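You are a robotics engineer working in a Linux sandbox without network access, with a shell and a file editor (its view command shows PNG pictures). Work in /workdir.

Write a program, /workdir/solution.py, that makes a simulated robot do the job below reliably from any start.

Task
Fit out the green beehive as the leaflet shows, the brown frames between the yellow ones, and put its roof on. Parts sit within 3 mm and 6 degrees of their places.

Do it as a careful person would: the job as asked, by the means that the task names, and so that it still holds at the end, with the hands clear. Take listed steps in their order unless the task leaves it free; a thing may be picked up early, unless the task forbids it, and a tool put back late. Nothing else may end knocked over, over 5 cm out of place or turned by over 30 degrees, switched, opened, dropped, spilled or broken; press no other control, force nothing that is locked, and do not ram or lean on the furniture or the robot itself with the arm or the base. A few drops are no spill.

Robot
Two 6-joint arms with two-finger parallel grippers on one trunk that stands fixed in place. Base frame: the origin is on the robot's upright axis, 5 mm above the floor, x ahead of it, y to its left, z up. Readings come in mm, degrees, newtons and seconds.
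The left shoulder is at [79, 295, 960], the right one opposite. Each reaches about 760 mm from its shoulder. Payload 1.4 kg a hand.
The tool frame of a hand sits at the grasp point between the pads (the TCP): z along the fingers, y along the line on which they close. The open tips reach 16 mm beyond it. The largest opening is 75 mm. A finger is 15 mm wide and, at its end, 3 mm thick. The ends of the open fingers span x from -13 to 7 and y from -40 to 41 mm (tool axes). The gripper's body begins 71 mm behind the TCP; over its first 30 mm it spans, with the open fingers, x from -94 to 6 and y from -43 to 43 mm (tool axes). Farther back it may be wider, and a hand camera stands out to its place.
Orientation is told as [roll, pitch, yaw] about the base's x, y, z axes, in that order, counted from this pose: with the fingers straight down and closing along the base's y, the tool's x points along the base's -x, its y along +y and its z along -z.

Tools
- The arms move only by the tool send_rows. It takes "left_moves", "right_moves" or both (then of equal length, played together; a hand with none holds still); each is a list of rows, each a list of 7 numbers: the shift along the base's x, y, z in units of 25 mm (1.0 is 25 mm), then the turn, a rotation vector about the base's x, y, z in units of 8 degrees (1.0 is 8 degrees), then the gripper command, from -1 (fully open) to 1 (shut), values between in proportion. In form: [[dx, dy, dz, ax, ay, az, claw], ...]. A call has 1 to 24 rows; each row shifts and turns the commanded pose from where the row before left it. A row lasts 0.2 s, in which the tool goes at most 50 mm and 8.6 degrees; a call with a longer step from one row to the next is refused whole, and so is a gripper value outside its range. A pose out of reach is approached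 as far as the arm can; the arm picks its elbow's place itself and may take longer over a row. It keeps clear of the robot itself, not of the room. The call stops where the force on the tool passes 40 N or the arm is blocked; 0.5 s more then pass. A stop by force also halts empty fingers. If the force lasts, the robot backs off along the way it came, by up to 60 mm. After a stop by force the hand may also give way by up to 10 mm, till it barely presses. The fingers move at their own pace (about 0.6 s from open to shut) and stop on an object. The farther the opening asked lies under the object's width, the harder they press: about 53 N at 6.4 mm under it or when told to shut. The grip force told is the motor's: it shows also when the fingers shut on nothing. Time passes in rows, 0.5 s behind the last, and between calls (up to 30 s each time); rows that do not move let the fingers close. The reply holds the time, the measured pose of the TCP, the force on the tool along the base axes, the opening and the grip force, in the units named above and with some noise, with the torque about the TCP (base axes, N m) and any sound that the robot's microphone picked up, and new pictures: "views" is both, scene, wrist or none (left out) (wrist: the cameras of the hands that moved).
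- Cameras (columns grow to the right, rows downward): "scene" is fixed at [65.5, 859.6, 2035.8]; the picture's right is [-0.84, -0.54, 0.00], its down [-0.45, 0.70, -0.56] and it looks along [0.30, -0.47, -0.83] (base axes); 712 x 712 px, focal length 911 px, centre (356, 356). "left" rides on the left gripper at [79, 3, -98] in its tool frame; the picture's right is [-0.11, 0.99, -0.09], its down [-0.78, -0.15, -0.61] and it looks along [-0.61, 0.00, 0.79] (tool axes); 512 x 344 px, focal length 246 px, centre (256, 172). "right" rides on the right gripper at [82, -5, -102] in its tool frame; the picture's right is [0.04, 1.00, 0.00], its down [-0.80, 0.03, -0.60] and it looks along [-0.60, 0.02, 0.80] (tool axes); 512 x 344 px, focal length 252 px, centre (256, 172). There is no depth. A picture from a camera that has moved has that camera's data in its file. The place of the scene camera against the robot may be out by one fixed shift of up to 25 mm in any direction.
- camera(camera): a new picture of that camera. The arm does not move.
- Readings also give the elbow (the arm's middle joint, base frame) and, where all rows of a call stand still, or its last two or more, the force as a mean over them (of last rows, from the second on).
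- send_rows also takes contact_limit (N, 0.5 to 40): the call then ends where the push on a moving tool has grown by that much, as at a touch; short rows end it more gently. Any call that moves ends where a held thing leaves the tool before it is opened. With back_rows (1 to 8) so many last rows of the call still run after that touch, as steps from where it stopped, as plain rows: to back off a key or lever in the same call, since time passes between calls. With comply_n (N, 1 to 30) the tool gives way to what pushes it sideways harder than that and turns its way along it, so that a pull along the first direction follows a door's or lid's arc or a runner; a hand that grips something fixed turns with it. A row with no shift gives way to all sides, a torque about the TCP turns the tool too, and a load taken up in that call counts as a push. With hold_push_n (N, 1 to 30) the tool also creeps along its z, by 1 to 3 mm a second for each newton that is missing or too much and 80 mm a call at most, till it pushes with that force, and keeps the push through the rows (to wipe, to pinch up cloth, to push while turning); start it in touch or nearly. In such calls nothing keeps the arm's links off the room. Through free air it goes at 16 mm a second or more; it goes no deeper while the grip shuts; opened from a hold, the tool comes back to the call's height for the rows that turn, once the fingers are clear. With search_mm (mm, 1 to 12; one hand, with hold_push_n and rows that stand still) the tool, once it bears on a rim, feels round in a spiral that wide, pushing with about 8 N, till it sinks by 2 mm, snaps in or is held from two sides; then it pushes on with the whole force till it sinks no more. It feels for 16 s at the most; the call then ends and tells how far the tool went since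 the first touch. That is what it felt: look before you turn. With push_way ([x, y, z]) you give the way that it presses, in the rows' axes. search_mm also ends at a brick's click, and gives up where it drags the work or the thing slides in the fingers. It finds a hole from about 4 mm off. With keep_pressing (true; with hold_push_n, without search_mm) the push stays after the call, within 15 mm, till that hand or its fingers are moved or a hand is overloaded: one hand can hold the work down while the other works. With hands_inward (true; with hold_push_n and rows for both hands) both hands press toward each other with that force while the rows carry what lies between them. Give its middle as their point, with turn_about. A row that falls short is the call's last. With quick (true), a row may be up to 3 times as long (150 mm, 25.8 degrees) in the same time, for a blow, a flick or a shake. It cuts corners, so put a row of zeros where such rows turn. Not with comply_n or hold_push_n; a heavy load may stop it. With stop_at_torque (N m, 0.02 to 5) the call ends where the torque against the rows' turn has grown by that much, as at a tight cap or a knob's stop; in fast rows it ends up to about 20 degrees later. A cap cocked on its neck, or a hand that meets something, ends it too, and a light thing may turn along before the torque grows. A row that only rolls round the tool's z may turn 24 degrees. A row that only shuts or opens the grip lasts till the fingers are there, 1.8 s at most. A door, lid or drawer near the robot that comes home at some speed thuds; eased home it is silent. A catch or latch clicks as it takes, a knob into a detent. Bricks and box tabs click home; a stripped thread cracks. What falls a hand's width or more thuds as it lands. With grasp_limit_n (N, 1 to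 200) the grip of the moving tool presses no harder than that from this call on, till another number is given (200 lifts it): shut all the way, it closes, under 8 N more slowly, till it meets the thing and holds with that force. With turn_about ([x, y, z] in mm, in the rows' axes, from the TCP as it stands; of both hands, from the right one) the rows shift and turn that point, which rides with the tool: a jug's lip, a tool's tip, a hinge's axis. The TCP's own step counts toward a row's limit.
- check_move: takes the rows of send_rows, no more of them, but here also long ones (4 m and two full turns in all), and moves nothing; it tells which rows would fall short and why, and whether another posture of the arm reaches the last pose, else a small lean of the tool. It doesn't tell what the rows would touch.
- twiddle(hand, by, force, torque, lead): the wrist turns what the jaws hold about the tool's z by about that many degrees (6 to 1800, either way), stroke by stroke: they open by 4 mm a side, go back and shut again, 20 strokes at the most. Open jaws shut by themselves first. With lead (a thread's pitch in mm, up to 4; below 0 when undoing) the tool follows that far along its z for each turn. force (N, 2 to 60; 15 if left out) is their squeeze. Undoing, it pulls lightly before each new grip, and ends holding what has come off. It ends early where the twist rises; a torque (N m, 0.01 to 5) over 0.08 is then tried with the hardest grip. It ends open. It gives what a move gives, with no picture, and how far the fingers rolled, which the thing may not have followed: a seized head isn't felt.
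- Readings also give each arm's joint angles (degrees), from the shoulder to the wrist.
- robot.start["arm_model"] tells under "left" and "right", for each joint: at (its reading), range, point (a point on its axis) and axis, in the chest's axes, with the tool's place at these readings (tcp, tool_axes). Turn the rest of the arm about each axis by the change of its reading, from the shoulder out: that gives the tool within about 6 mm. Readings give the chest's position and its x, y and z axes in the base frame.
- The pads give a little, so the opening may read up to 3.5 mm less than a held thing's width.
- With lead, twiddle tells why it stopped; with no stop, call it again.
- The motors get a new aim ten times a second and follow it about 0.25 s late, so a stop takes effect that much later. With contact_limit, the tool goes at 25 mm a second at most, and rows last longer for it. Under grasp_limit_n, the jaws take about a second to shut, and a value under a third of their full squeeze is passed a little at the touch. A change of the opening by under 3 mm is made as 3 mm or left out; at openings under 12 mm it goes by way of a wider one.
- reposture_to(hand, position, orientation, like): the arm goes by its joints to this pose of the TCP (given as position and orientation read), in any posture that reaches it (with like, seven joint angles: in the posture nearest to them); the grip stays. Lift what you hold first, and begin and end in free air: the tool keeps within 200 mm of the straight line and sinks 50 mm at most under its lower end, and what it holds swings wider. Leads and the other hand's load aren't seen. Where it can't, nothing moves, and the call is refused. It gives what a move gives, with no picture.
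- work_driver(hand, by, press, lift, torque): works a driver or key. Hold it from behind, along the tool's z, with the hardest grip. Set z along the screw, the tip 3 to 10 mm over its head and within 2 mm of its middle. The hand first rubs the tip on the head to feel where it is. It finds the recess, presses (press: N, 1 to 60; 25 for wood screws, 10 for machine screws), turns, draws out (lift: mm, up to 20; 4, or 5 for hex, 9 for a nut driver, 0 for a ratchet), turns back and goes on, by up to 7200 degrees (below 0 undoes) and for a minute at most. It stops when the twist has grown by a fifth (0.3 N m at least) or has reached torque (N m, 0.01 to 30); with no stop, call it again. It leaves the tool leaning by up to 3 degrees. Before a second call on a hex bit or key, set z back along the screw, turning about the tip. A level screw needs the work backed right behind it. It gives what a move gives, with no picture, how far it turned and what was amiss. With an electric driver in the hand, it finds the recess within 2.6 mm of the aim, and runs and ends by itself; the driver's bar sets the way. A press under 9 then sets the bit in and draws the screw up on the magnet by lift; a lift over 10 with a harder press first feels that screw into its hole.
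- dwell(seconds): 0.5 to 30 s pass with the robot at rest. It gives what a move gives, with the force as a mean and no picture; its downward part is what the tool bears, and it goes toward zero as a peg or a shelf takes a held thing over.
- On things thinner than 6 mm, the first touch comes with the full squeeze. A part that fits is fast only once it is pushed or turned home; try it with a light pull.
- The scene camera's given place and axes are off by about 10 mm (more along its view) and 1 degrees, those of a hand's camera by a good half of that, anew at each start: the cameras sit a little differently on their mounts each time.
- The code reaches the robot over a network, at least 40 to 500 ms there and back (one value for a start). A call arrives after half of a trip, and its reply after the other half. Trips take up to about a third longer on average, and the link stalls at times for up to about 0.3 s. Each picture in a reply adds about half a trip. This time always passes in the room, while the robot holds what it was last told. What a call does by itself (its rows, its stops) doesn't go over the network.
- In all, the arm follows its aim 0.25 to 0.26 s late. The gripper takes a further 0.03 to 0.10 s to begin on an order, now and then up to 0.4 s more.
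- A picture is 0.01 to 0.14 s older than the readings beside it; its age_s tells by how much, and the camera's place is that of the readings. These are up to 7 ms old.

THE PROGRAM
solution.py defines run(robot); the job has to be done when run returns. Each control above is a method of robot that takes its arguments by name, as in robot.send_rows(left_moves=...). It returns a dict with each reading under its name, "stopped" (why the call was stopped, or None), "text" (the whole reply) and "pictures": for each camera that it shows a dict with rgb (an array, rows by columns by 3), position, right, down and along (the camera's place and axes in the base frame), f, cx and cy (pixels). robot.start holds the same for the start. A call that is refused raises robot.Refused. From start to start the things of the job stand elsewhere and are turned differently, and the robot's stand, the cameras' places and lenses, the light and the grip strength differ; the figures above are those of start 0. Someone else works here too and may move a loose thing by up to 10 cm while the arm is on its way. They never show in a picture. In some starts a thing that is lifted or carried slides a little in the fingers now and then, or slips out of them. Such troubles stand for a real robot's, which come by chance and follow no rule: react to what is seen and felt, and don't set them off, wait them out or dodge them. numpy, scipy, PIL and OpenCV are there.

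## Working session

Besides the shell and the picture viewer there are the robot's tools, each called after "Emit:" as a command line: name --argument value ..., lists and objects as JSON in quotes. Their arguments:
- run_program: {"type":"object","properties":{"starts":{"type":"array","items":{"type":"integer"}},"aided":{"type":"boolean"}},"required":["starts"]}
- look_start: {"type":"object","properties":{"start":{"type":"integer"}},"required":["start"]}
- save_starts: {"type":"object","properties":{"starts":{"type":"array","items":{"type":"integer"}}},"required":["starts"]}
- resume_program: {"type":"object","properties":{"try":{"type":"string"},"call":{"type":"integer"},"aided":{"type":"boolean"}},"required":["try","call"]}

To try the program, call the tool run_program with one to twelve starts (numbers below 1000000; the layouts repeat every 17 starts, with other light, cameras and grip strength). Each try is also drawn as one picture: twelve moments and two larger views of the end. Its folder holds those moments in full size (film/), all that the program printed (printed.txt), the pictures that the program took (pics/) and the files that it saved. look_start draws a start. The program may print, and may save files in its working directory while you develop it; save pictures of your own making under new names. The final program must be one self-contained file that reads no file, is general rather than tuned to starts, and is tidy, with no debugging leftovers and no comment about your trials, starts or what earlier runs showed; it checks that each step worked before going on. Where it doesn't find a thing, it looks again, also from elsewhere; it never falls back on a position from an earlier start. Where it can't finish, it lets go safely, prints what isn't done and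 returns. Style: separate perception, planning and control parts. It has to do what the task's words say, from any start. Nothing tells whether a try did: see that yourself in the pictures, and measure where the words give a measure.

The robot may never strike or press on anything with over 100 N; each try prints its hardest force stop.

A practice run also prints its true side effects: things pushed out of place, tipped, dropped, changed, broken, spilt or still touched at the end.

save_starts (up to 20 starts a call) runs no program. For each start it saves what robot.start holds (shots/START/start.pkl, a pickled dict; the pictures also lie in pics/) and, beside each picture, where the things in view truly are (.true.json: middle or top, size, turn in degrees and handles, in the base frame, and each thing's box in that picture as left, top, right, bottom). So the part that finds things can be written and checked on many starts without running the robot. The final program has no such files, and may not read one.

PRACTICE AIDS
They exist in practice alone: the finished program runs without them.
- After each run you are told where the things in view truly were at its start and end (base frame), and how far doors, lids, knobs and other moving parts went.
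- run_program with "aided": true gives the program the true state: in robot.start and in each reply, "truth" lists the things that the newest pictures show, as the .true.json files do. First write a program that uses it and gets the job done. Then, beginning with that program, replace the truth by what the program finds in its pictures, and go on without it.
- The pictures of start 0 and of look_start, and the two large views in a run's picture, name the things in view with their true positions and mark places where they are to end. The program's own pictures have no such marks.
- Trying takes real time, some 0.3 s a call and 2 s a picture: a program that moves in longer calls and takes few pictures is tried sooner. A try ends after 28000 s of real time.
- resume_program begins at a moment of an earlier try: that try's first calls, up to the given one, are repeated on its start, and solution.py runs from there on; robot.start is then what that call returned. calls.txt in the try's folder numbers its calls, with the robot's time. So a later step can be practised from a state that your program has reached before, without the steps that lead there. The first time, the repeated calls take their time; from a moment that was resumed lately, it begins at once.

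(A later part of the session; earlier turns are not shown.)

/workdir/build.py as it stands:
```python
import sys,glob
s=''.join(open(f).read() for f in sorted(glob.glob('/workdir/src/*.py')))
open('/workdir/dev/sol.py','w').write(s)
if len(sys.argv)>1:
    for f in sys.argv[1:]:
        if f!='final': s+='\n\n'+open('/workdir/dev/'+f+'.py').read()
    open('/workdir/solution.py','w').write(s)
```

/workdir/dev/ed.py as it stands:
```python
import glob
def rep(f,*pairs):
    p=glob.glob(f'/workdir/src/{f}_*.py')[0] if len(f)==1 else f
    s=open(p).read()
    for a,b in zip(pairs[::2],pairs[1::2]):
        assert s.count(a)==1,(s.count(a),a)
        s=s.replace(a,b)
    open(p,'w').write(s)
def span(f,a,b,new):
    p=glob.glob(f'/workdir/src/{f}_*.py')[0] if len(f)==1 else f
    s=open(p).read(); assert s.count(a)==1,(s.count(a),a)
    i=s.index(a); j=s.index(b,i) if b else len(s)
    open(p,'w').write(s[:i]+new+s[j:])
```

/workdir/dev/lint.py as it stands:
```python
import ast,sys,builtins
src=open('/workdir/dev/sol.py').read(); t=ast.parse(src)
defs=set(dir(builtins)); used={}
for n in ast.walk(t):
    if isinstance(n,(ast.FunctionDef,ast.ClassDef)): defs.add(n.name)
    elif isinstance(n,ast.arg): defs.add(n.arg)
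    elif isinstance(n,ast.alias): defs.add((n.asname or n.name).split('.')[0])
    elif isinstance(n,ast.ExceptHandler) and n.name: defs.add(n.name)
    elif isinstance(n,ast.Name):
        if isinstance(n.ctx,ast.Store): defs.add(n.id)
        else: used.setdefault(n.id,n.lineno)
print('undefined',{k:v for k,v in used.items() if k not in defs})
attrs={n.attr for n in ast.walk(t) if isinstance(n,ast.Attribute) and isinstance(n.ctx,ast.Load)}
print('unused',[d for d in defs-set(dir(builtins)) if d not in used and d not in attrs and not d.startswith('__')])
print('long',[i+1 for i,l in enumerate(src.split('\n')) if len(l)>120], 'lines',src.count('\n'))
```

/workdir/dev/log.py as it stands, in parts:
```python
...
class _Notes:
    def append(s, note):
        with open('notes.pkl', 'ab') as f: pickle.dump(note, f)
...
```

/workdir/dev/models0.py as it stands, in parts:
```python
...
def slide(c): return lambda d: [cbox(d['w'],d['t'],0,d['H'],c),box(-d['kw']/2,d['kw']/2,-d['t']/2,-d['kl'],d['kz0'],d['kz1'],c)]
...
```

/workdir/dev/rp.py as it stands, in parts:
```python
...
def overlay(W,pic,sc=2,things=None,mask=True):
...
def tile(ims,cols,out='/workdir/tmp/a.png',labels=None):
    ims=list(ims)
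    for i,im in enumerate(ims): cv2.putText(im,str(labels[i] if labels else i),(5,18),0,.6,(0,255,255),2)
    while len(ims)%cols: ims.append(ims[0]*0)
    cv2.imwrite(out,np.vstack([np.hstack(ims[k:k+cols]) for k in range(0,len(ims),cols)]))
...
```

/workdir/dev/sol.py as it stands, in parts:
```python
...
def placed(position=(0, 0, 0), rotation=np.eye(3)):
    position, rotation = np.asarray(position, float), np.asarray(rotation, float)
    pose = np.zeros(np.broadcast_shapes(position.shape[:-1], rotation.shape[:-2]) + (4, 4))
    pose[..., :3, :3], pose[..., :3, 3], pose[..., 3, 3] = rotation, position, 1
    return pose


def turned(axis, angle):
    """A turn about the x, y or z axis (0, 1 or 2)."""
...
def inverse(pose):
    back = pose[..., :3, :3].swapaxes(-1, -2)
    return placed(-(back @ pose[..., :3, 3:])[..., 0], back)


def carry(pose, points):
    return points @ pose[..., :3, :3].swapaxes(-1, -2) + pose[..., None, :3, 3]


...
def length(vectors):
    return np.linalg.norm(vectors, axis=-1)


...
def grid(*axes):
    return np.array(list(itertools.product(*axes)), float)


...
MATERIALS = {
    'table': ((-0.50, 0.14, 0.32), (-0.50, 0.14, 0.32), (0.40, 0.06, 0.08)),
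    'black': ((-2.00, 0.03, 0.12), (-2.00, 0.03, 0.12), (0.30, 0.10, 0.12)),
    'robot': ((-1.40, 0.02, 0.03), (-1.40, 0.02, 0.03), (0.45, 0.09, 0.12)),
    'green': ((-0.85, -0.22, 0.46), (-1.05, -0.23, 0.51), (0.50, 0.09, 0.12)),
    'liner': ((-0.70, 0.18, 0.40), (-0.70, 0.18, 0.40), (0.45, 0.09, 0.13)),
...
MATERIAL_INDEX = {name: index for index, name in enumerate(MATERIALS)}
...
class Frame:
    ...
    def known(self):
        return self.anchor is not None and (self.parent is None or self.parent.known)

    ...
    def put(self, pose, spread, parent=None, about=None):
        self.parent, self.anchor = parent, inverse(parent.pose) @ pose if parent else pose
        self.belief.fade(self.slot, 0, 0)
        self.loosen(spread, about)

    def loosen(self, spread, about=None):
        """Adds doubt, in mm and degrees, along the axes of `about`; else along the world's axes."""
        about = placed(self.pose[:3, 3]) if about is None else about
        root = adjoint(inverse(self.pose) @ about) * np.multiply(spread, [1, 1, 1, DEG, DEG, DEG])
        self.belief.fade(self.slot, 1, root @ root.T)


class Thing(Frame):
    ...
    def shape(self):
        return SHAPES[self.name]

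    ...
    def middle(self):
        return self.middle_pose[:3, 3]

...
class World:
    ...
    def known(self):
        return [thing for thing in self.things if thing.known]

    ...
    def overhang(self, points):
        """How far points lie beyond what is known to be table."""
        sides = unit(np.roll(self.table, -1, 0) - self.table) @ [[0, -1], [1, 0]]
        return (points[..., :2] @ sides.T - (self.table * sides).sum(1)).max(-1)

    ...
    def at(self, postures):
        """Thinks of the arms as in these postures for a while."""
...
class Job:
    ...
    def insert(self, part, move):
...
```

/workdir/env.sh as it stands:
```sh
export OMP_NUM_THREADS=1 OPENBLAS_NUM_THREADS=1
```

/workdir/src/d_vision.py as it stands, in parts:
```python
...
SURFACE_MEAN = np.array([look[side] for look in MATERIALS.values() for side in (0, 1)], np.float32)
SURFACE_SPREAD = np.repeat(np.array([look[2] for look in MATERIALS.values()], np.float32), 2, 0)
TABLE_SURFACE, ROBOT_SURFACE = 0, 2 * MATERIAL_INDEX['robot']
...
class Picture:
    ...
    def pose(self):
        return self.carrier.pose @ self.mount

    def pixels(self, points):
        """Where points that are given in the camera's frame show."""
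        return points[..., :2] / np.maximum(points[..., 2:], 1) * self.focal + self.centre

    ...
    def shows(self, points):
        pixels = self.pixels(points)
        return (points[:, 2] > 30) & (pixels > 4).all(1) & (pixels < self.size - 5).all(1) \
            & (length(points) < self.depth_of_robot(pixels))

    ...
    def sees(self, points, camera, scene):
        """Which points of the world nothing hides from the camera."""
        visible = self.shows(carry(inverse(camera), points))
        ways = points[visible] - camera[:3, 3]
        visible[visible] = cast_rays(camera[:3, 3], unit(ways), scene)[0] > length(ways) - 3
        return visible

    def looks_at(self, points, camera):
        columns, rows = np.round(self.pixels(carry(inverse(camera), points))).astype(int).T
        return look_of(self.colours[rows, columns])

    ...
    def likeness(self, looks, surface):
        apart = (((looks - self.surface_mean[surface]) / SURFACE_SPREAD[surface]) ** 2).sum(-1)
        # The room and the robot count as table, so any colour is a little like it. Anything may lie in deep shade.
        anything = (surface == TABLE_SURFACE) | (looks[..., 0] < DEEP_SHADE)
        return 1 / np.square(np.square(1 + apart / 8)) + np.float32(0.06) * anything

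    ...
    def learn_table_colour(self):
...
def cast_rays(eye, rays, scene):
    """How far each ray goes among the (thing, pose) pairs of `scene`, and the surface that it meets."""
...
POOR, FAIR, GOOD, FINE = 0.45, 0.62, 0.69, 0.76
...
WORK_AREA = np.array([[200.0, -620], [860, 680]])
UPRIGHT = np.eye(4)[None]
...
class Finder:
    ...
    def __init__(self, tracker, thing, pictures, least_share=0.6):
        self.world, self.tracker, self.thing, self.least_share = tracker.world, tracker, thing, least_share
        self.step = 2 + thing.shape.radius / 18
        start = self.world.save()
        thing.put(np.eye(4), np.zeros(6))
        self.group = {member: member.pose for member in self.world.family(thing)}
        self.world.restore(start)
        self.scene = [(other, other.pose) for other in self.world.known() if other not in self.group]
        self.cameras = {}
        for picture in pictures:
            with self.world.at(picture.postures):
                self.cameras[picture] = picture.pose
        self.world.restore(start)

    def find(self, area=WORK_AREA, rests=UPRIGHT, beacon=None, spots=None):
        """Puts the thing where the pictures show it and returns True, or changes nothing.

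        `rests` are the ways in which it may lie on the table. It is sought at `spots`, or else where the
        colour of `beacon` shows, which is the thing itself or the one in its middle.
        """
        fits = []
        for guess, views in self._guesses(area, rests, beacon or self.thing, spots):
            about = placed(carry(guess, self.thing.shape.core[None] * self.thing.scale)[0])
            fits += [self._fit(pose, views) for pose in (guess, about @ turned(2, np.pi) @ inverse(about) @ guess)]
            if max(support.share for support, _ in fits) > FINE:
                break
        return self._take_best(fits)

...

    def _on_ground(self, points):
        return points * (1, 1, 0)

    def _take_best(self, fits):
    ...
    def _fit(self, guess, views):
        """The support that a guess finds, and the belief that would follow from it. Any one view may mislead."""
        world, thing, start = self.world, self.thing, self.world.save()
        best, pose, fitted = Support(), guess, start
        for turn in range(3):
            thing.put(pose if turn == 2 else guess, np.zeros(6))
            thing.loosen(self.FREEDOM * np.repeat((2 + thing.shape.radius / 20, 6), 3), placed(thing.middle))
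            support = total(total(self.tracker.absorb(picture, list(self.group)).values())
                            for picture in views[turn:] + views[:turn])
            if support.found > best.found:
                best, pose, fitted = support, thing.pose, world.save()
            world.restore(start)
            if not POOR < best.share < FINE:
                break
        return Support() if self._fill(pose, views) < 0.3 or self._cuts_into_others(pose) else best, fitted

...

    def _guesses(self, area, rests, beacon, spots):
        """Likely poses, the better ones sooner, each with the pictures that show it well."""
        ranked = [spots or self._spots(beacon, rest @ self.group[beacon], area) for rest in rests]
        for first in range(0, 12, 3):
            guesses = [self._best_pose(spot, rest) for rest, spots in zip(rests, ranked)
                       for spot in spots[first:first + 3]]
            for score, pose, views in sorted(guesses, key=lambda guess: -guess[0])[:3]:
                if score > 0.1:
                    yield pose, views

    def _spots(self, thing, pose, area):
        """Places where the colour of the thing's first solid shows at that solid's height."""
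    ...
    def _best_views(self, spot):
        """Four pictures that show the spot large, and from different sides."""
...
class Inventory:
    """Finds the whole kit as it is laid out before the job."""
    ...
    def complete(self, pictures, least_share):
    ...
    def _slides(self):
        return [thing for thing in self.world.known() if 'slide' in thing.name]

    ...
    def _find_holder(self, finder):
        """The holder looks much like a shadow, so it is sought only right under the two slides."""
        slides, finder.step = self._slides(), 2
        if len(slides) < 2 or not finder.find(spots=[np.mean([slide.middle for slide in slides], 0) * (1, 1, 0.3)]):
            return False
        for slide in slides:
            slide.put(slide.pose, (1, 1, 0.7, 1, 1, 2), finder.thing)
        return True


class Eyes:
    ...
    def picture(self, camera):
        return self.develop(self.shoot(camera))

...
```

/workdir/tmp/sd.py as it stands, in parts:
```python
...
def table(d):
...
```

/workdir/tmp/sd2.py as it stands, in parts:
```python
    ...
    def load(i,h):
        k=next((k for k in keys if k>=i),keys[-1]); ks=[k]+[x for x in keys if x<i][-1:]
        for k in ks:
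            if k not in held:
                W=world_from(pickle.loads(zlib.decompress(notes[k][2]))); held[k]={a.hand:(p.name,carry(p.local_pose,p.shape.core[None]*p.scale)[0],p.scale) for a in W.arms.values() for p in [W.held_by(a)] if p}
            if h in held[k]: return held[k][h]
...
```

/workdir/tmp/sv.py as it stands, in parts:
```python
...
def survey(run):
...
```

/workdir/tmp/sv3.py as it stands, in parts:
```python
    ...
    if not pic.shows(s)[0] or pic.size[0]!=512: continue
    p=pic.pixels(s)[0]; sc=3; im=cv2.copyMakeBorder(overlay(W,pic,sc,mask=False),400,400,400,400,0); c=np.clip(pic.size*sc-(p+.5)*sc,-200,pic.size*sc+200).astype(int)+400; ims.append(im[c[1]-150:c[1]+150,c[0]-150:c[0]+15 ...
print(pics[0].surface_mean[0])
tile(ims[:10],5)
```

View /workdir/tmp/a.png

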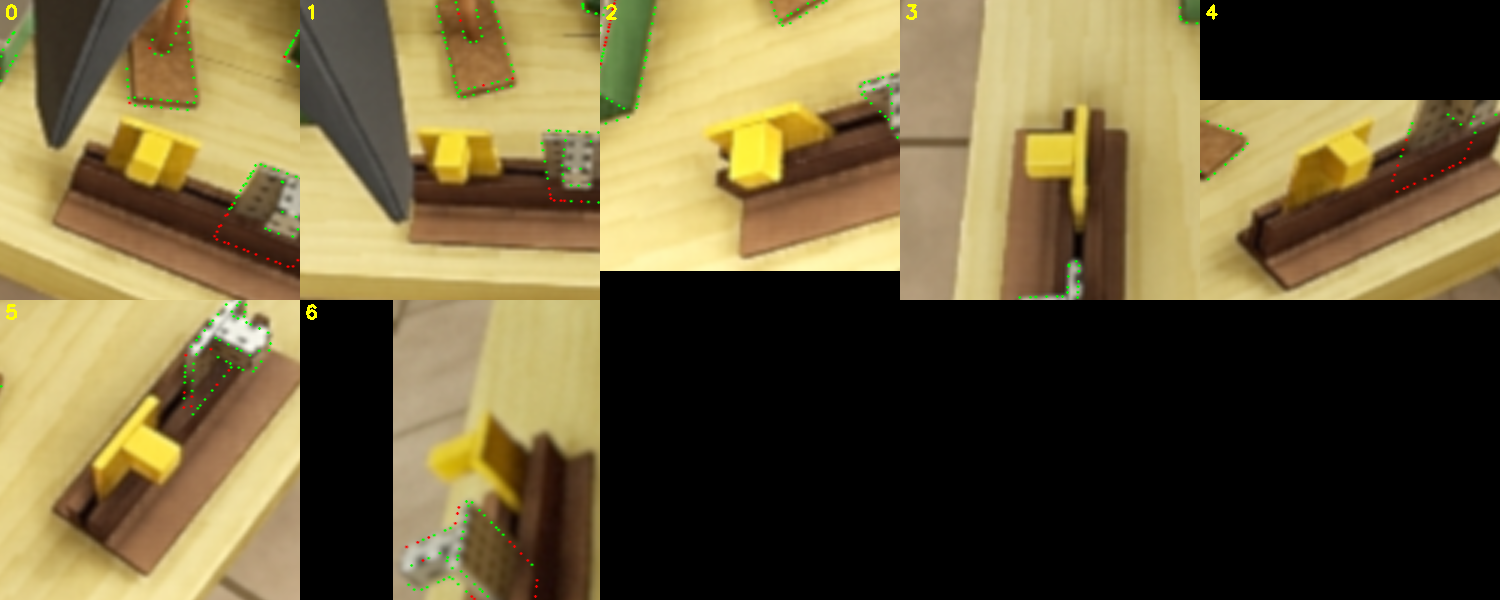

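```bash
cd /workdir/dev; python - <<'E'
from ed import rep, span
span('d','''    def learn_table_colour(self):''','''

def find_palette(''','''    def learn_table_colour(self, world):
        """Takes the commonest colour that shows between the things."""
        points, camera = grid(range(280, 760, 14), range(-450, 500, 14), [0]), self.pose
        points = points[self.sees(points, camera, [(thing, thing.pose) for thing in world.known()])]
        if len(points) > 60:
            looks = self.looks_at(points, camera)
            votes = (self.likeness(looks, TABLE_SURFACE) - 0.059) ** 0.2 * np.exp(looks[:, 0]) \\
                * np.interp(world.overhang(points), (0, 100), (1, 0.2))
            apart = length((looks[::5, None] - looks)[..., 1:] / SURFACE_SPREAD[TABLE_SURFACE, 1:])
            weights = max(np.exp(-apart ** 2) * votes, key=np.sum)
            self.surface_mean[TABLE_SURFACE, 1:] = weights @ looks[:, 1:] / weights.sum()
''')
rep('d','''            picture.learn_table_colour()
        return picture''','''            picture.learn_table_colour(self.world)
        return picture''',
'''            camera = picture.pose
        rays = picture.rays(grid(''','''            camera = picture.pose
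            picture.learn_table_colour(world)
        rays = picture.rays(grid(''',
'''    return palette

''','''    palette[TABLE_SURFACE] = np.median([picture.surface_mean[TABLE_SURFACE] for picture in pictures], 0)
    return palette

''')
E
cd ..; python build.py; . ./env.sh; python dev/lint.py; time python tmp/sv.py '018_1001 014_47 015_60 015_58 014_37 018_1003' 0.62
```

```text
undefined {}
unused ['_', 'args']
long [] lines 2923
018_start1001 61s hiv83x9.6 cro85x2.4 fee83x3.3 rac77x12.4 roo85x4.5 lan87x3.1 fee83x3.4 cel76x3.1 ent52x0.6 flo82x2.8 ['holder MISSING', 'entrance slide MISSING']
014_start47 54s hiv84x8.8 cro82x3.3 fee79x3.6 rac80x8.1 roo82x3.5 lan86x2.5 fee85x2.5 cel85x2.8 ent72x2.1 ven72x1.7 hol63x1.8 flo81x3.3 ['holder [-0.  2. -0.] -7']
015_start60 56s hiv82x6.9 cro84x3.0 fee79x3.5 rac80x10.1 roo79x3.7 lan83x3.0 fee84x3.1 cel80x3.2 ent68x2.6 ven62x2.4 hol74x2.8 flo80x2.7 
015_start58 66s hiv83x11.5 cro86x3.1 fee78x5.3 rac80x12.2 roo83x4.7 lan85x3.2 fee85x3.5 cel79x3.1 ent67x2.2 ven73x2.6 hol77x3.3 flo74x3.0 
014_start37 57s hiv77x8.8 cro86x3.7 fee76x5.0 rac81x9.7 roo83x4.7 lan87x2.6 fee78x2.7 cel79x3.0 ent78x2.6 ven73x2.0 hol69x2.1 flo80x2.7 
018_start1003 62s hiv83x7.3 cro84x4.3 fee79x4.9 rac80x8.6 roo82x4.8 lan85x2.7 fee82x3.0 cel78x2.9 ent74x2.7 ven74x2.4 hol70x1.9 flo77x2.9 
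real	3m14.719s
user	5m59.773s
sys	0m0.721s
```

```bash
cd /workdir; . ./env.sh; sed -i 's/^print(pics\[0\].surface_mean\[0\])/print([p.surface_mean[0,1:].round(2).tolist() for p in pics][::3]); print([(p.looks_at(P+(0,0,4),(lambda: W.at(p.postures).__enter__() or p.pose)())[0].round(2).tolist()) for p in pics[:0]]); print(pics[0].surface_mean[2*MATERIAL_INDEX["yellow"]])/; s/^    p=pic.pixels(s)\[0\]; sc=3;/    p=pic.pixels(s)[0]; print(pic.looks_at(s,np.eye(4)).round(2),pic.surface_mean[0].round(2)); sc=3;/' tmp/sv3.py; python tmp/sv3.py | cut -c1-200
```

```text
entrance slide [(445, -315), (500, -325), (480, -420), (490, -385), (445, -390), (435, 135), (475, -355), (715, 45), (470, -320), (530, -330), (525, -395), (695, -25)]
entrance slide [454. 124.] -135 -> [452. 127.] -125 0.75/138
entrance slide [449. 129.] 45 -> [434. 126.] 57 0.58/132
entrance slide [(485, 172), (515, 57), (475, 152), (420, 117), (500, 217), (500, 192), (455, 127), (390, 77), (460, 72), (490, 52), (420, 207), (390, 217)]
entrance slide [458. 131.] -105 -> [449. 129.] -124 0.00/0
entrance slide [451. 133.] 75 -> [448. 133.] 75 0.00/0
entrance slide [462. 190.] 60 -> [465. 193.] 55 0.48/127
entrance slide [467. 187.] -120 -> [480. 182.] -126 0.47/132
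entrance slide [440. 141.] 15 -> [441. 141.] 6 0.56/130
entrance slide [441. 135.] -165 -> [439. 132.] -167 0.47/131
entrance slide [482. 194.] -60 -> [471. 194.] -58 0.37/132
entrance slide [477. 191.] 120 -> [478. 185.] 121 0.42/132
entrance slide [501. 220.] -15 -> [501. 217.] -18 0.37/136
entrance slide [499. 214.] 165 -> [499. 217.] 163 0.32/145
entrance slide [454. 126.] -120 -> [449. 129.] -125 0.00/0
entrance slide [448. 129.] 60 -> [445. 131.] 57 0.00/0
entrance slide [404. 220.] 90 -> [408. 228.] 87 0.36/155
entrance slide [411. 220.] -90 -> [407. 218.] -97 0.35/164
entrance slide [407. 225.] 90 -> [409. 230.] 88 0.35/126
entrance slide [414. 225.] -90 -> [408. 220.] -97 0.33/146
entrance slide [(445, -315), (480, -420), (500, -325), (490, -385), (715, 45), (475, -355), (455, -380), (525, -330), (690, -30), (470, -320), (525, -395), (220, -170)]
[[-0.5   0.13  1.4 ]] [-0.5   0.09  0.42]
[[-0.49  0.12  1.4 ]] [-0.5   0.09  0.45]
[[-0.4   0.05  1.35]] [-0.5   0.1   0.47]
[[-0.49  0.12  1.17]] [-0.5   0.09  0.42]
[[-0.46  0.12  1.18]] [-0.5   0.09  0.42]
[[-0.37  0.1   1.12]] [-0.5   0.09  0.42]
[[-0.55  0.12  1.25]] [-0.5   0.09  0.54]
[[0.09000000357627869, 0.4300000071525574], [0.10000000149011612, 0.4699999988079071], [0.09000000357627869, 0.41999998688697815], [0.09000000357627869, 0.5299999713897705], [0.07999999821186066, 0.52
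[]
[-0.45  0.03  0.35]
```

```bash
cd /workdir/dev; sed -n '/^def find_palette/,/^def cast_rays/p' ../src/d_vision.py
```

```text
def find_palette(world, pictures):
    """The looks of the surfaces to the camera that took the pictures. Those not seen get its colour cast."""
    scene, materials, shifts = [(thing, thing.pose) for thing in world.known()], [], []
    for picture in pictures:
        with world.at(picture.postures):
            camera = picture.pose
            picture.learn_table_colour(world)
        rays = picture.rays(grid(*(range(0, size, 4) for size in picture.size)))
        rays = rays[picture.shows(100 * rays)]
        surfaces = cast_rays(camera[:3, 3], rays @ camera[:3, :3].T, scene)[1]
        materials.append(surfaces // 2)
        shifts.append(picture.looks_at(100 * rays, np.eye(4))[:, 1:] - SURFACE_MEAN[surfaces, 1:])
    materials, shifts = np.concatenate(materials), np.vstack(shifts)
    own = {material: np.median(shifts[materials == material], 0) for material in range(1, len(MATERIALS))
           if (materials == material).sum() > 60}
    cast, palette = np.median([(0, 0), *own.values()], 0), SURFACE_MEAN.copy()
    palette[:, 1:] += np.repeat([0.3 * cast + 0.7 * own.get(index, cast) for index in range(len(MATERIALS))], 2, 0)
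    palette[TABLE_SURFACE] = np.median([picture.surface_mean[TABLE_SURFACE] for picture in pictures], 0)
    return palette


def cast_rays(eye, rays, scene):
```

```bash
cd /workdir; . ./env.sh; cat > tmp/sv4.py <<'E'
import sys; sys.path.insert(0,'/workdir/tmp')
from sv import *
J,pics,truth=survey('018_start1001'); W=J.world; I=Inventory(J.eyes); I.ORDER=I.ORDER[:4]
I.complete(pics,.62); ims=[]; t=W['rack']
for c,p in J.eyes.palettes.items(): print(getattr(c,'hand','s'),{m:(p[2*i,1:]-SURFACE_MEAN[2*i,1:]).astype(float).round(2).tolist() for m,i in MATERIAL_INDEX.items() if m in('yellow','brown','comb','wood','green','blue','board','grating','vent')})
print([(x.name,x.middle.round()) for x in W.things if 'frame' in x.name],[(x['name'],x['centre']) for x in truth if 'y frame' in x['name']])
for pic in pics:
    with W.at(pic.postures): s=carry(inverse(pic.pose),t.middle[None]+40*Z)
    if not pic.shows(s)[0] or pic.size[0]!=512: continue
    p=pic.pixels(s)[0]; sc=2; im=cv2.copyMakeBorder(overlay(W,pic,sc,mask=False),400,400,400,400,0); c=np.clip(pic.size*sc-(p+.5)*sc,-200,pic.size*sc+200).astype(int)+400; ims.append(im[c[1]-190:c[1]+190,c[0]-190:c[0]+190].copy()); print(pic.carrier.hand,end=' ')
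tile(ims[:4],4)
E
python tmp/sv4.py
```

```text
s {'green': [-0.01, 0.02], 'blue': [0.12, 0.03], 'board': [0.06, 0.06], 'wood': [0.0, 0.01], 'yellow': [0.03, -0.01], 'brown': [0.01, 0.05], 'comb': [0.05, 0.02], 'grating': [0.02, 0.03], 'vent': [0.02, 0.03]}
right {'green': [-0.06, 0.08], 'blue': [0.01, 0.03], 'board': [0.06, 0.05], 'wood': [-0.0, 0.03], 'yellow': [0.01, 0.07], 'brown': [0.03, 0.03], 'comb': [-0.0, 0.04], 'grating': [-0.01, 0.06], 'vent': [-0.0, 0.05]}
left {'green': [-0.06, 0.04], 'blue': [0.03, 0.07], 'board': [0.03, 0.03], 'wood': [-0.04, -0.05], 'yellow': [-0.09, -0.63], 'brown': [-0.33, -0.16], 'comb': [-0.12, -0.19], 'grating': [-0.04, 0.03], 'vent': [-0.04, 0.03]}
[('brood frame', array([ 457., -437.,   68.])), ('honey frame', array([ 462., -402.,   67.])), ('honey frame', array([ 474., -333.,   68.])), ('brood frame', array([ 480., -298.,   68.]))] [('honey frame', [472.0, -329.0, 798.0]), ('honey frame', [460.0, -399.0, 798.0])]
left right right right right right 
```

View /workdir/tmp/a.png

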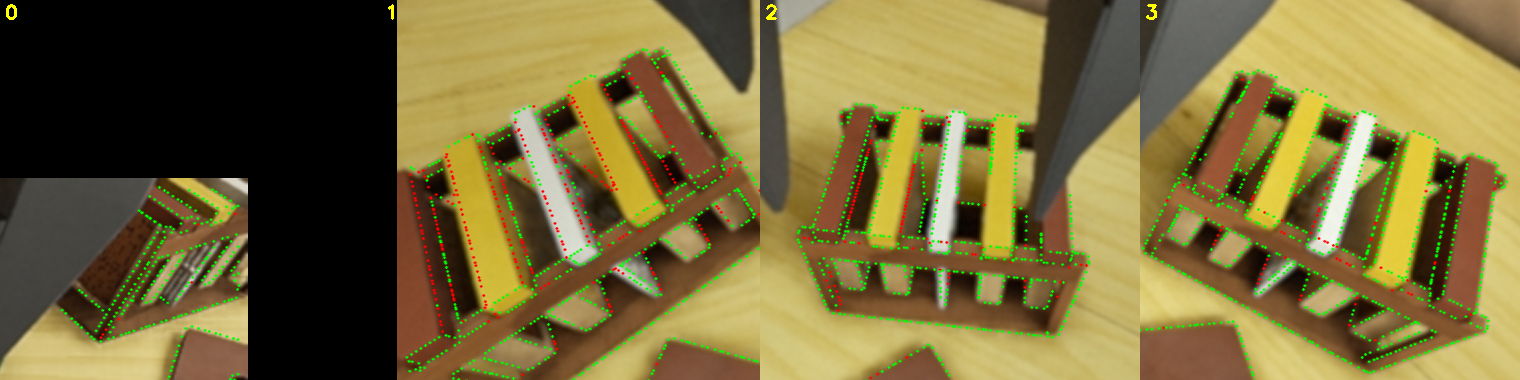

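```bash
cd /workdir/dev; python - <<'E'
from ed import rep, span
rep('d','''        rays = rays[picture.shows(100 * rays)]
        surfaces = cast_rays(camera[:3, 3], rays @ camera[:3, :3].T, scene)[1]
        materials.append(surfaces // 2)
        shifts.append(picture.looks_at(100 * rays, np.eye(4))[:, 1:] - SURFACE_MEAN[surfaces, 1:])
''','''        depths, surfaces, _ = cast_rays(camera[:3, 3], rays @ camera[:3, :3].T, scene)
        points = rays * depths[:, None]
        seen = picture.shows(points)
        materials.append(surfaces[seen] // 2)
        shifts.append(picture.looks_at(points[seen], np.eye(4))[:, 1:] - SURFACE_MEAN[surfaces[seen], 1:])
''',
'''    own = {material: np.median(shifts[materials == material], 0) for material in range(1, len(MATERIALS))
           if (materials == material).sum() > 60}''','''    own = {material: np.median(shifts[materials == material], 0).clip(-0.25, 0.25)
           for material in range(1, len(MATERIALS)) if (materials == material).sum() > 60}''')
E
cd ..; python build.py; . ./env.sh; python dev/lint.py; grep -n "shows(" src/*.py; time python tmp/sv.py '018_1001 014_47 015_60 015_58 014_37 018_1003' 0.62
```

```text
undefined {}
unused ['args', '_']
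long [] lines 2924
src/d_vision.py:41:    def shows(self, points):
src/d_vision.py:52:        visible = self.shows(carry(inverse(camera), points))
src/d_vision.py:112:        seen = picture.shows(points)
src/d_vision.py:159:        keep = np.flatnonzero(thinned & picture.shows(seen))
src/d_vision.py:469:            seen = points[picture.shows(carry(inverse(camera), points))]
src/d_vision.py:500:            index = np.flatnonzero(picture.shows(carry(inverse(camera), points)))
018_start1001 52s hiv83x9.6 cro85x2.4 fee83x3.3 rac77x12.4 roo85x4.5 lan87x3.1 fee83x3.4 cel76x3.1 ent76x3.0 ven75x2.6 hol84x3.3 flo83x2.2 
014_start47 50s hiv84x8.8 cro82x3.3 fee79x3.6 rac79x8.0 roo82x3.5 lan86x2.5 fee85x2.5 cel85x2.8 ent72x2.1 ven73x1.8 hol59x1.8 flo81x3.2 ['holder MISSING']
015_start60 52s hiv82x6.9 cro84x3.0 fee79x3.5 rac81x10.1 roo79x3.8 lan83x3.0 fee84x3.0 cel81x3.2 ent68x2.6 ven63x2.5 hol74x2.8 flo80x2.7 
015_start58 53s hiv83x11.5 cro86x3.1 fee79x5.4 rac80x11.2 roo84x4.7 lan85x3.2 fee85x3.5 cel79x3.0 ent70x2.3 ven74x2.6 hol77x3.3 flo77x3.1 
014_start37 53s hiv77x8.8 cro86x3.7 fee76x4.9 rac81x9.6 roo83x4.7 lan86x2.6 fee78x2.7 cel80x3.0 ent78x2.7 ven73x2.1 hol68x2.0 flo80x2.8 
018_start1003 57s hiv83x7.3 cro84x4.3 fee79x4.9 rac80x8.6 roo82x4.8 lan86x2.7 fee83x3.0 cel77x2.9 ent74x2.7 ven74x2.4 hol60x1.6 flo77x2.9 ['holder MISSING']
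real	2m47.466s
user	5m22.573s
sys	0m0.726s
```

```bash
cd /workdir/dev; python - <<'E'
from ed import rep, span
rep('d','''        self.step = 2 + thing.shape.radius / 18
''','''        self.step = 2 + thing.shape.radius / 18
        self.doubt = self.FREEDOM * np.repeat((self.step, 6), 3)
''',
'''            thing.loosen(self.FREEDOM * np.repeat((2 + thing.shape.radius / 20, 6), 3), placed(thing.middle))
''','''            thing.loosen(self.doubt, placed(thing.middle))
''',
'''    def find(self, area=WORK_AREA, rests=UPRIGHT, beacon=None, spots=None):''','''    def find(self, area=WORK_AREA, rests=UPRIGHT, beacon=None):''',
'''        `rests` are the ways in which it may lie on the table. It is sought at `spots`, or else where the
        colour of `beacon` shows, which is the thing itself or the one in its middle.
''','''        `rests` are the ways in which it may lie on the table. It is sought where the colour of `beacon`
        shows, which is the thing itself or the one in its middle.
''',
'''self._guesses(area, rests, beacon or self.thing, spots):''','''self._guesses(area, rests, beacon or self.thing):''',
'''    def _guesses(self, area, rests, beacon, spots):''','''    def _guesses(self, area, rests, beacon):''',
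'''ranked = [spots or self._spots(''','''ranked = [self._spots(''',
'''    def _on_ground(self, points):
        return points * (1, 1, 0)
''','''    def find_at(self, poses):
        """Like `find`, for a thing that must be very near one of some poses."""
        self.doubt, self.least_share = self.doubt / 3, POOR
        return self._take_best([self._fit(pose, self._best_views(pose[:3, 3])) for pose in poses])

    def _on_ground(self, points):
        return points * (1, 1, 0)
''')
span('d','''        """The holder looks much like a shadow''','''        for slide in slides:
            slide.put(''','''        """The holder looks much like a shadow, so it is sought only right under the row of slides."""
        slides = self._slides()
        if len(slides) < 2:
            return False
        first, second = (slide.middle * (1, 1, 0) for slide in slides)
        headings = np.arctan2(*(second - first)[1::-1]) + np.array([0, np.pi])
        if not finder.find_at(placed((first + second) / 2) @ turned(2, headings) @ placed(5 * Y)):
            return False
''')
E
cd ..; python build.py; . ./env.sh; python dev/lint.py; time python tmp/sv.py '018_1001 014_47 018_71 015_58 014_37 018_1003' 0.62
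```

```text
undefined {}
unused ['_', 'args']
long [] lines 2934
018_start1001 55s hiv83x9.6 cro85x2.4 fee83x3.3 rac77x12.4 roo85x4.5 lan87x3.1 fee83x3.4 cel77x3.1 ent76x3.0 ven75x2.8 hol84x3.2 flo83x2.2 
014_start47 52s hiv84x8.8 cro82x3.3 fee79x3.5 rac78x9.8 roo82x3.5 lan86x2.5 fee85x2.5 cel85x2.9 ent71x2.1 ven73x1.8 hol73x1.9 flo81x3.3 
018_start71 48s hiv83x8.1 cro83x3.8 fee84x5.5 rac82x10.4 roo81x4.9 lan85x2.7 fee85x3.3 cel83x3.3 ent78x2.4 ven73x1.8 hol80x2.8 flo83x2.4 
015_start58 55s hiv83x11.5 cro86x3.1 fee79x5.4 rac80x11.2 roo84x4.7 lan85x3.2 fee85x3.5 cel76x2.9 ent70x2.3 ven74x2.6 hol76x2.8 flo77x3.1 
014_start37 54s hiv77x8.8 cro86x3.7 fee76x5.0 rac81x9.6 roo83x4.7 lan86x2.5 fee78x2.7 cel80x3.0 ent78x2.4 ven74x2.1 hol72x2.8 flo80x2.8 
018_start1003 58s hiv83x7.3 cro78x3.8 fee79x4.9 rac80x8.6 roo82x4.8 lan85x2.7 fee82x3.0 cel77x2.8 ent74x2.7 ven75x2.4 hol73x2.1 flo78x2.9 
real	2m53.187s
user	5m27.564s
sys	0m0.744s
```

```bash
cd /workdir; . ./env.sh; cat tmp/bs.py; (time python dev/mock.py 3) 2>&1 | tail -12
```

```text
# per-view supports of all things that are not held, right or wrong by truth
import sys; sys.path.insert(0,'/workdir/tmp')
from bm import *
def one(run):
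    out=[]; hive=None
    for idx in looks(run)[::int(sys.argv[2])]:
        W,E,pics,truth=setup(run,idx); hive=truth.get('hive',hive)
        if hive: truth['hive']=hive
        f=[E.tracker.absorb(p) for p in pics]
        for t in W.known():
            if not isinstance(t.parent,ArmModel):
                e=error(W,t,truth); out+=[(run[9:],idx[-1],t.name,len(t.stack)>1 and t.stack[-1].name=='hive',length(e),x[t].share,x[t].expected) for x in f if t in x]
    load_run.cache_clear(); return out
if __name__=='__main__':
    runs=[d.split('/')[-1] for d in sorted(glob.glob('/workdir/runs/'+sys.argv[1].replace('_','_start')))]
    with Pool(2) as p: R=sum(p.map(one,runs,1),[])
    pickle.dump(R,open('/workdir/tmp/bs.pkl','wb'))
    q=lambda s,p:f'{len(s):4} '+(str((100*np.percentile(s,p)).round().astype(int)) if s else '')
    for n in dict.fromkeys(r[2] for r in R):
        g=lambda inh,bad:[r[5] for r in R if r[2]==n and r[6]>20 and (bad or r[3]==inh) and (r[4]>8)==bad]
        print(f'{n:15} loose',q(g(0,0),(1,10,50)),'seated',q(g(1,0),(1,10,50)),'wrong',q(g(1,1),(10,50,90)))
    findings = self._follow(pictures, ())
  File "/workdir/dev/sol.py", line 1518, in _follow
    findings, best = [self.tracker.absorb(picture) for picture in pictures], world.save()
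                      ~~~~~~~~~~~~~~~~~~~^^^^^^^^^
  File "/workdir/dev/sol.py", line 1069, in absorb
    with self.world.at(picture.postures):
                       ^^^^^^^^^^^^^^^^
AttributeError: 'dict' object has no attribute 'postures'

real	0m45.730s
user	0m44.813s
sys	0m0.892s
```

```bash
cd /workdir; . ./env.sh; cat dev/mock.py; (timeout 560 python tmp/bs.py '018_6[2567]' 3 2>&1 | tail -20)
```

```text
import sys; sys.path.insert(0,'/workdir/dev')
from tworld import *
import sol
class Mock:
    class Refused(Exception): pass
    def __init__(s,n):
        s.start=pickle.load(open(f'/workdir/shots/{n}/start.pkl','rb')); s.cmd={h:read_tool(s.start,h) for h in SIDES}; s.gap={h:75. for h in SIDES}; s.width={h:0 for h in SIDES}; s.q={h:read_joints(s.start,h) for h in SIDES}; s.n=0; s.pics=0
    def reply(s):
        r={'stopped':None}
        for h,side in SIDES.items():
            q=s.q[h]; T=link_frames(q)[6]; d=q/DEG
            r[h+'_position']=T[:3,3]+SHOULDERS[h]; r[h+'_orientation']=Rotation.from_matrix(T[:3,:3]@np.diag([-1,1,-1])).as_euler('xyz',degrees=True)
            r[h+'_joint angles']=[-side*d[0],d[1],0,d[2],d[3],90+side*d[4],side*d[5]]; r[h+'_finger_gap']=s.gap[h]
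        return r
    def send_rows(s,**kw):
        s.n+=1
        for k,rows in kw.items():
            h=k.split('_')[0]
            if h not in SIDES: continue
            for row in rows:
                row=np.array(row); assert length(row[:3])<=2 and length(row[3:6])<=8.6/8,row
                c=s.cmd[h]; s.cmd[h]=placed(c[:3,3]+25*row[:3],Rotation.from_rotvec(row[3:6]*8*DEG).as_matrix()@c[:3,:3])
                a=solve_joints(s.cmd[h]); lag=(Servo.FRICTION+Servo.LOAD_FRICTION*np.abs(gravity_torques(link_frames(s.q[h]))))/Servo.STIFFNESS
                s.q[h]=np.clip(s.q[h],a-lag,a+lag)
            g=37.5*(1-row[6])
            if g>s.width[h]: s.width[h]=s.width[h]*(s.gap[h]>s.width[h])
            s.gap[h]=max(g,s.width[h])
        return s.reply()
def play(n,verbose=False):
    R=Mock(n); W=true_world(n); W.note_table(); old=sol.World; sol.World=lambda:W; J=Job(R); sol.World=old
    def look(*a,**k): R.pics+=1; return {}
    J.survey=lambda:None; J.eyes.look=J.eyes.check_table=J.eyes.picture=look; J.eyes.examine=lambda t,p,s:t.put(s.pose_for(t,W),np.zeros(6),W[s.host]) or Support(100,80)
    sol.trace=lambda w,*a: w=='move' and not a[0].seat and print('   ',a[0].part.name,'haul' if a[0].hauled else 'hand' if a[0].taker else 'table',round(a[0].cost,1))
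    th=J.take_hold
    def take(part,grip,rising):
        sg=J.hands[grip.arm].set_gap
        def set_gap(g):
            if g==0: R.width[grip.arm.hand]=max(grip.width-1,1.5)
            sg(g)
        J.hands[grip.arm].set_gap=set_gap
        try: th(part,grip,rising)
        finally: del J.hands[grip.arm].set_gap
    J.take_hold=take
    t=time.time(); J.run(); print(n,'calls',R.n,'pics',R.pics,'open',14-len(J.seated),round(time.time()-t))
if __name__=='__main__':
    for n in sys.argv[1:]: play(int(n))
hive            loose  500 [67 77 82] seated    0  wrong    0 
holder          loose  165 [59 72 81] seated    0  wrong    0 
landing board   loose    7 [74 75 82] seated   87 [64 70 77] wrong    0 
entrance slide  loose   12 [75 77 80] seated   75 [60 67 78] wrong    0 
float           loose   44 [67 74 79] seated   12 [60 61 64] wrong   14 [22 43 61]
feed bung       loose  142 [65 69 80] seated    5 [66 70 79] wrong    4 [36 39 62]
roof            loose  174 [60 67 79] seated    2 [72 73 79] wrong    1 [73 73 73]
vent slide      loose   21 [60 71 77] seated   73 [57 59 73] wrong    0 
feeder          loose   37 [61 70 76] seated  119 [50 65 73] wrong    1 [54 54 54]
crown board     loose  130 [48 61 82] seated   41 [43 66 77] wrong    1 [79 79 79]
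cell plug       loose   91 [52 55 75] seated    2 [77 77 78] wrong    1 [79 79 79]
rack            loose  236 [63 72 80] seated    0  wrong    0 
honey frame     loose  146 [50 67 78] seated   39 [47 60 76] wrong    1 [84 84 84]
brood frame     loose  134 [69 73 80] seated   97 [41 59 77] wrong   19 [22 47 63]
excluder        loose   38 [60 71 81] seated   93 [49 59 78] wrong    0 
```

```bash
cd /workdir; . ./env.sh; sed -i 's/J.survey=lambda:None;/J.survey=lambda:None; J.eyes.doubtful=lambda *a:[];/' dev/mock.py; python dev/mock.py 3 > tmp/o1 2>&1 & cd /workdir; . ./env.sh; python - <<'E'
import pickle
R=pickle.load(open('/workdir/tmp/bs.pkl','rb'))
print([(r[0],r[1],round(r[5],2),round(r[6])) for r in R if r[2]=='float' and r[3] and r[4]<8 and r[6]>20])
print([(r[0],r[1],round(r[4]),round(r[5],2),round(r[6])) for r in R if r[2]=='cell plug' and r[4]<8 and r[6]>20 and r[5]<.6])
E
wait; tail -3 tmp/o1
```

```text
[('65', 513, np.float64(0.62), 21), ('65', 524, np.float64(0.71), 25), ('65', 537, np.float64(0.61), 21), ('65', 690, np.float64(0.61), 22), ('65', 700, np.float64(0.71), 22), ('65', 713, np.float64(0.71), 22), ('66', 668, np.float64(0.69), 42), ('66', 680, np.float64(0.65), 36), ('66', 695, np.float64(0.64), 33), ('66', 705, np.float64(0.64), 30), ('66', 1166, np.float64(0.61), 20), ('66', 1178, np.float64(0.6), 21)]
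[('62', 306, 1, np.float64(0.59), 24), ('62', 319, 1, np.float64(0.6), 24), ('62', 333, 2, np.float64(0.59), 24), ('62', 346, 1, np.float64(0.59), 24), ('62', 356, 1, np.float64(0.59), 24), ('62', 371, 1, np.float64(0.58), 24), ('62', 380, 2, np.float64(0.59), 24), ('65', 237, 3, np.float64(0.55), 23), ('65', 246, 2, np.float64(0.55), 23), ('65', 260, 3, np.float64(0.53), 23), ('65', 271, 3, np.float64(0.53), 23), ('65', 301, 3, np.float64(0.55), 23), ('65', 312, 3, np.float64(0.57), 23), ('65', 341, 2, np.float64(0.54), 23), ('65', 625, 2, np.float64(0.52), 22), ('65', 636, 2, np.float64(0.52), 22), ('65', 646, 2, np.float64(0.52), 22), ('65', 690, 2, np.float64(0.55), 21), ('65', 700, 2, np.float64(0.53), 21), ('65', 713, 2, np.float64(0.54), 21), ('65', 802, 2, np.float64(0.55), 24), ('65', 817, 2, np.float64(0.58), 24), ('65', 829, 2, np.float64(0.56), 24)]
    vent slide hand 7.0
    honey frame hand 12.5
3 calls 436 pics 335 open 0 65
```

```bash
cd /workdir; cp -r src bak/src_v7; python build.py log tr; tail -3 solution.py
```

```text
    ref = lambda p: None if p is None else p.hand if isinstance(p, ArmModel) else W.things.index(p)
    return dict(mean=W.belief.mean, cov=W.belief.cov[np.triu_indices(len(W.belief.mean))], things=[(t.name, ref(t.parent), t.anchor, t.misses) for t in W.things], table=W.table, scene=W.scene_camera.anchor,
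                arms={h: (a.posture.joints, a.posture.gap, a.posture.play, a.camera_mount, a.posture.strain) for h, a in W.arms.items()})
```

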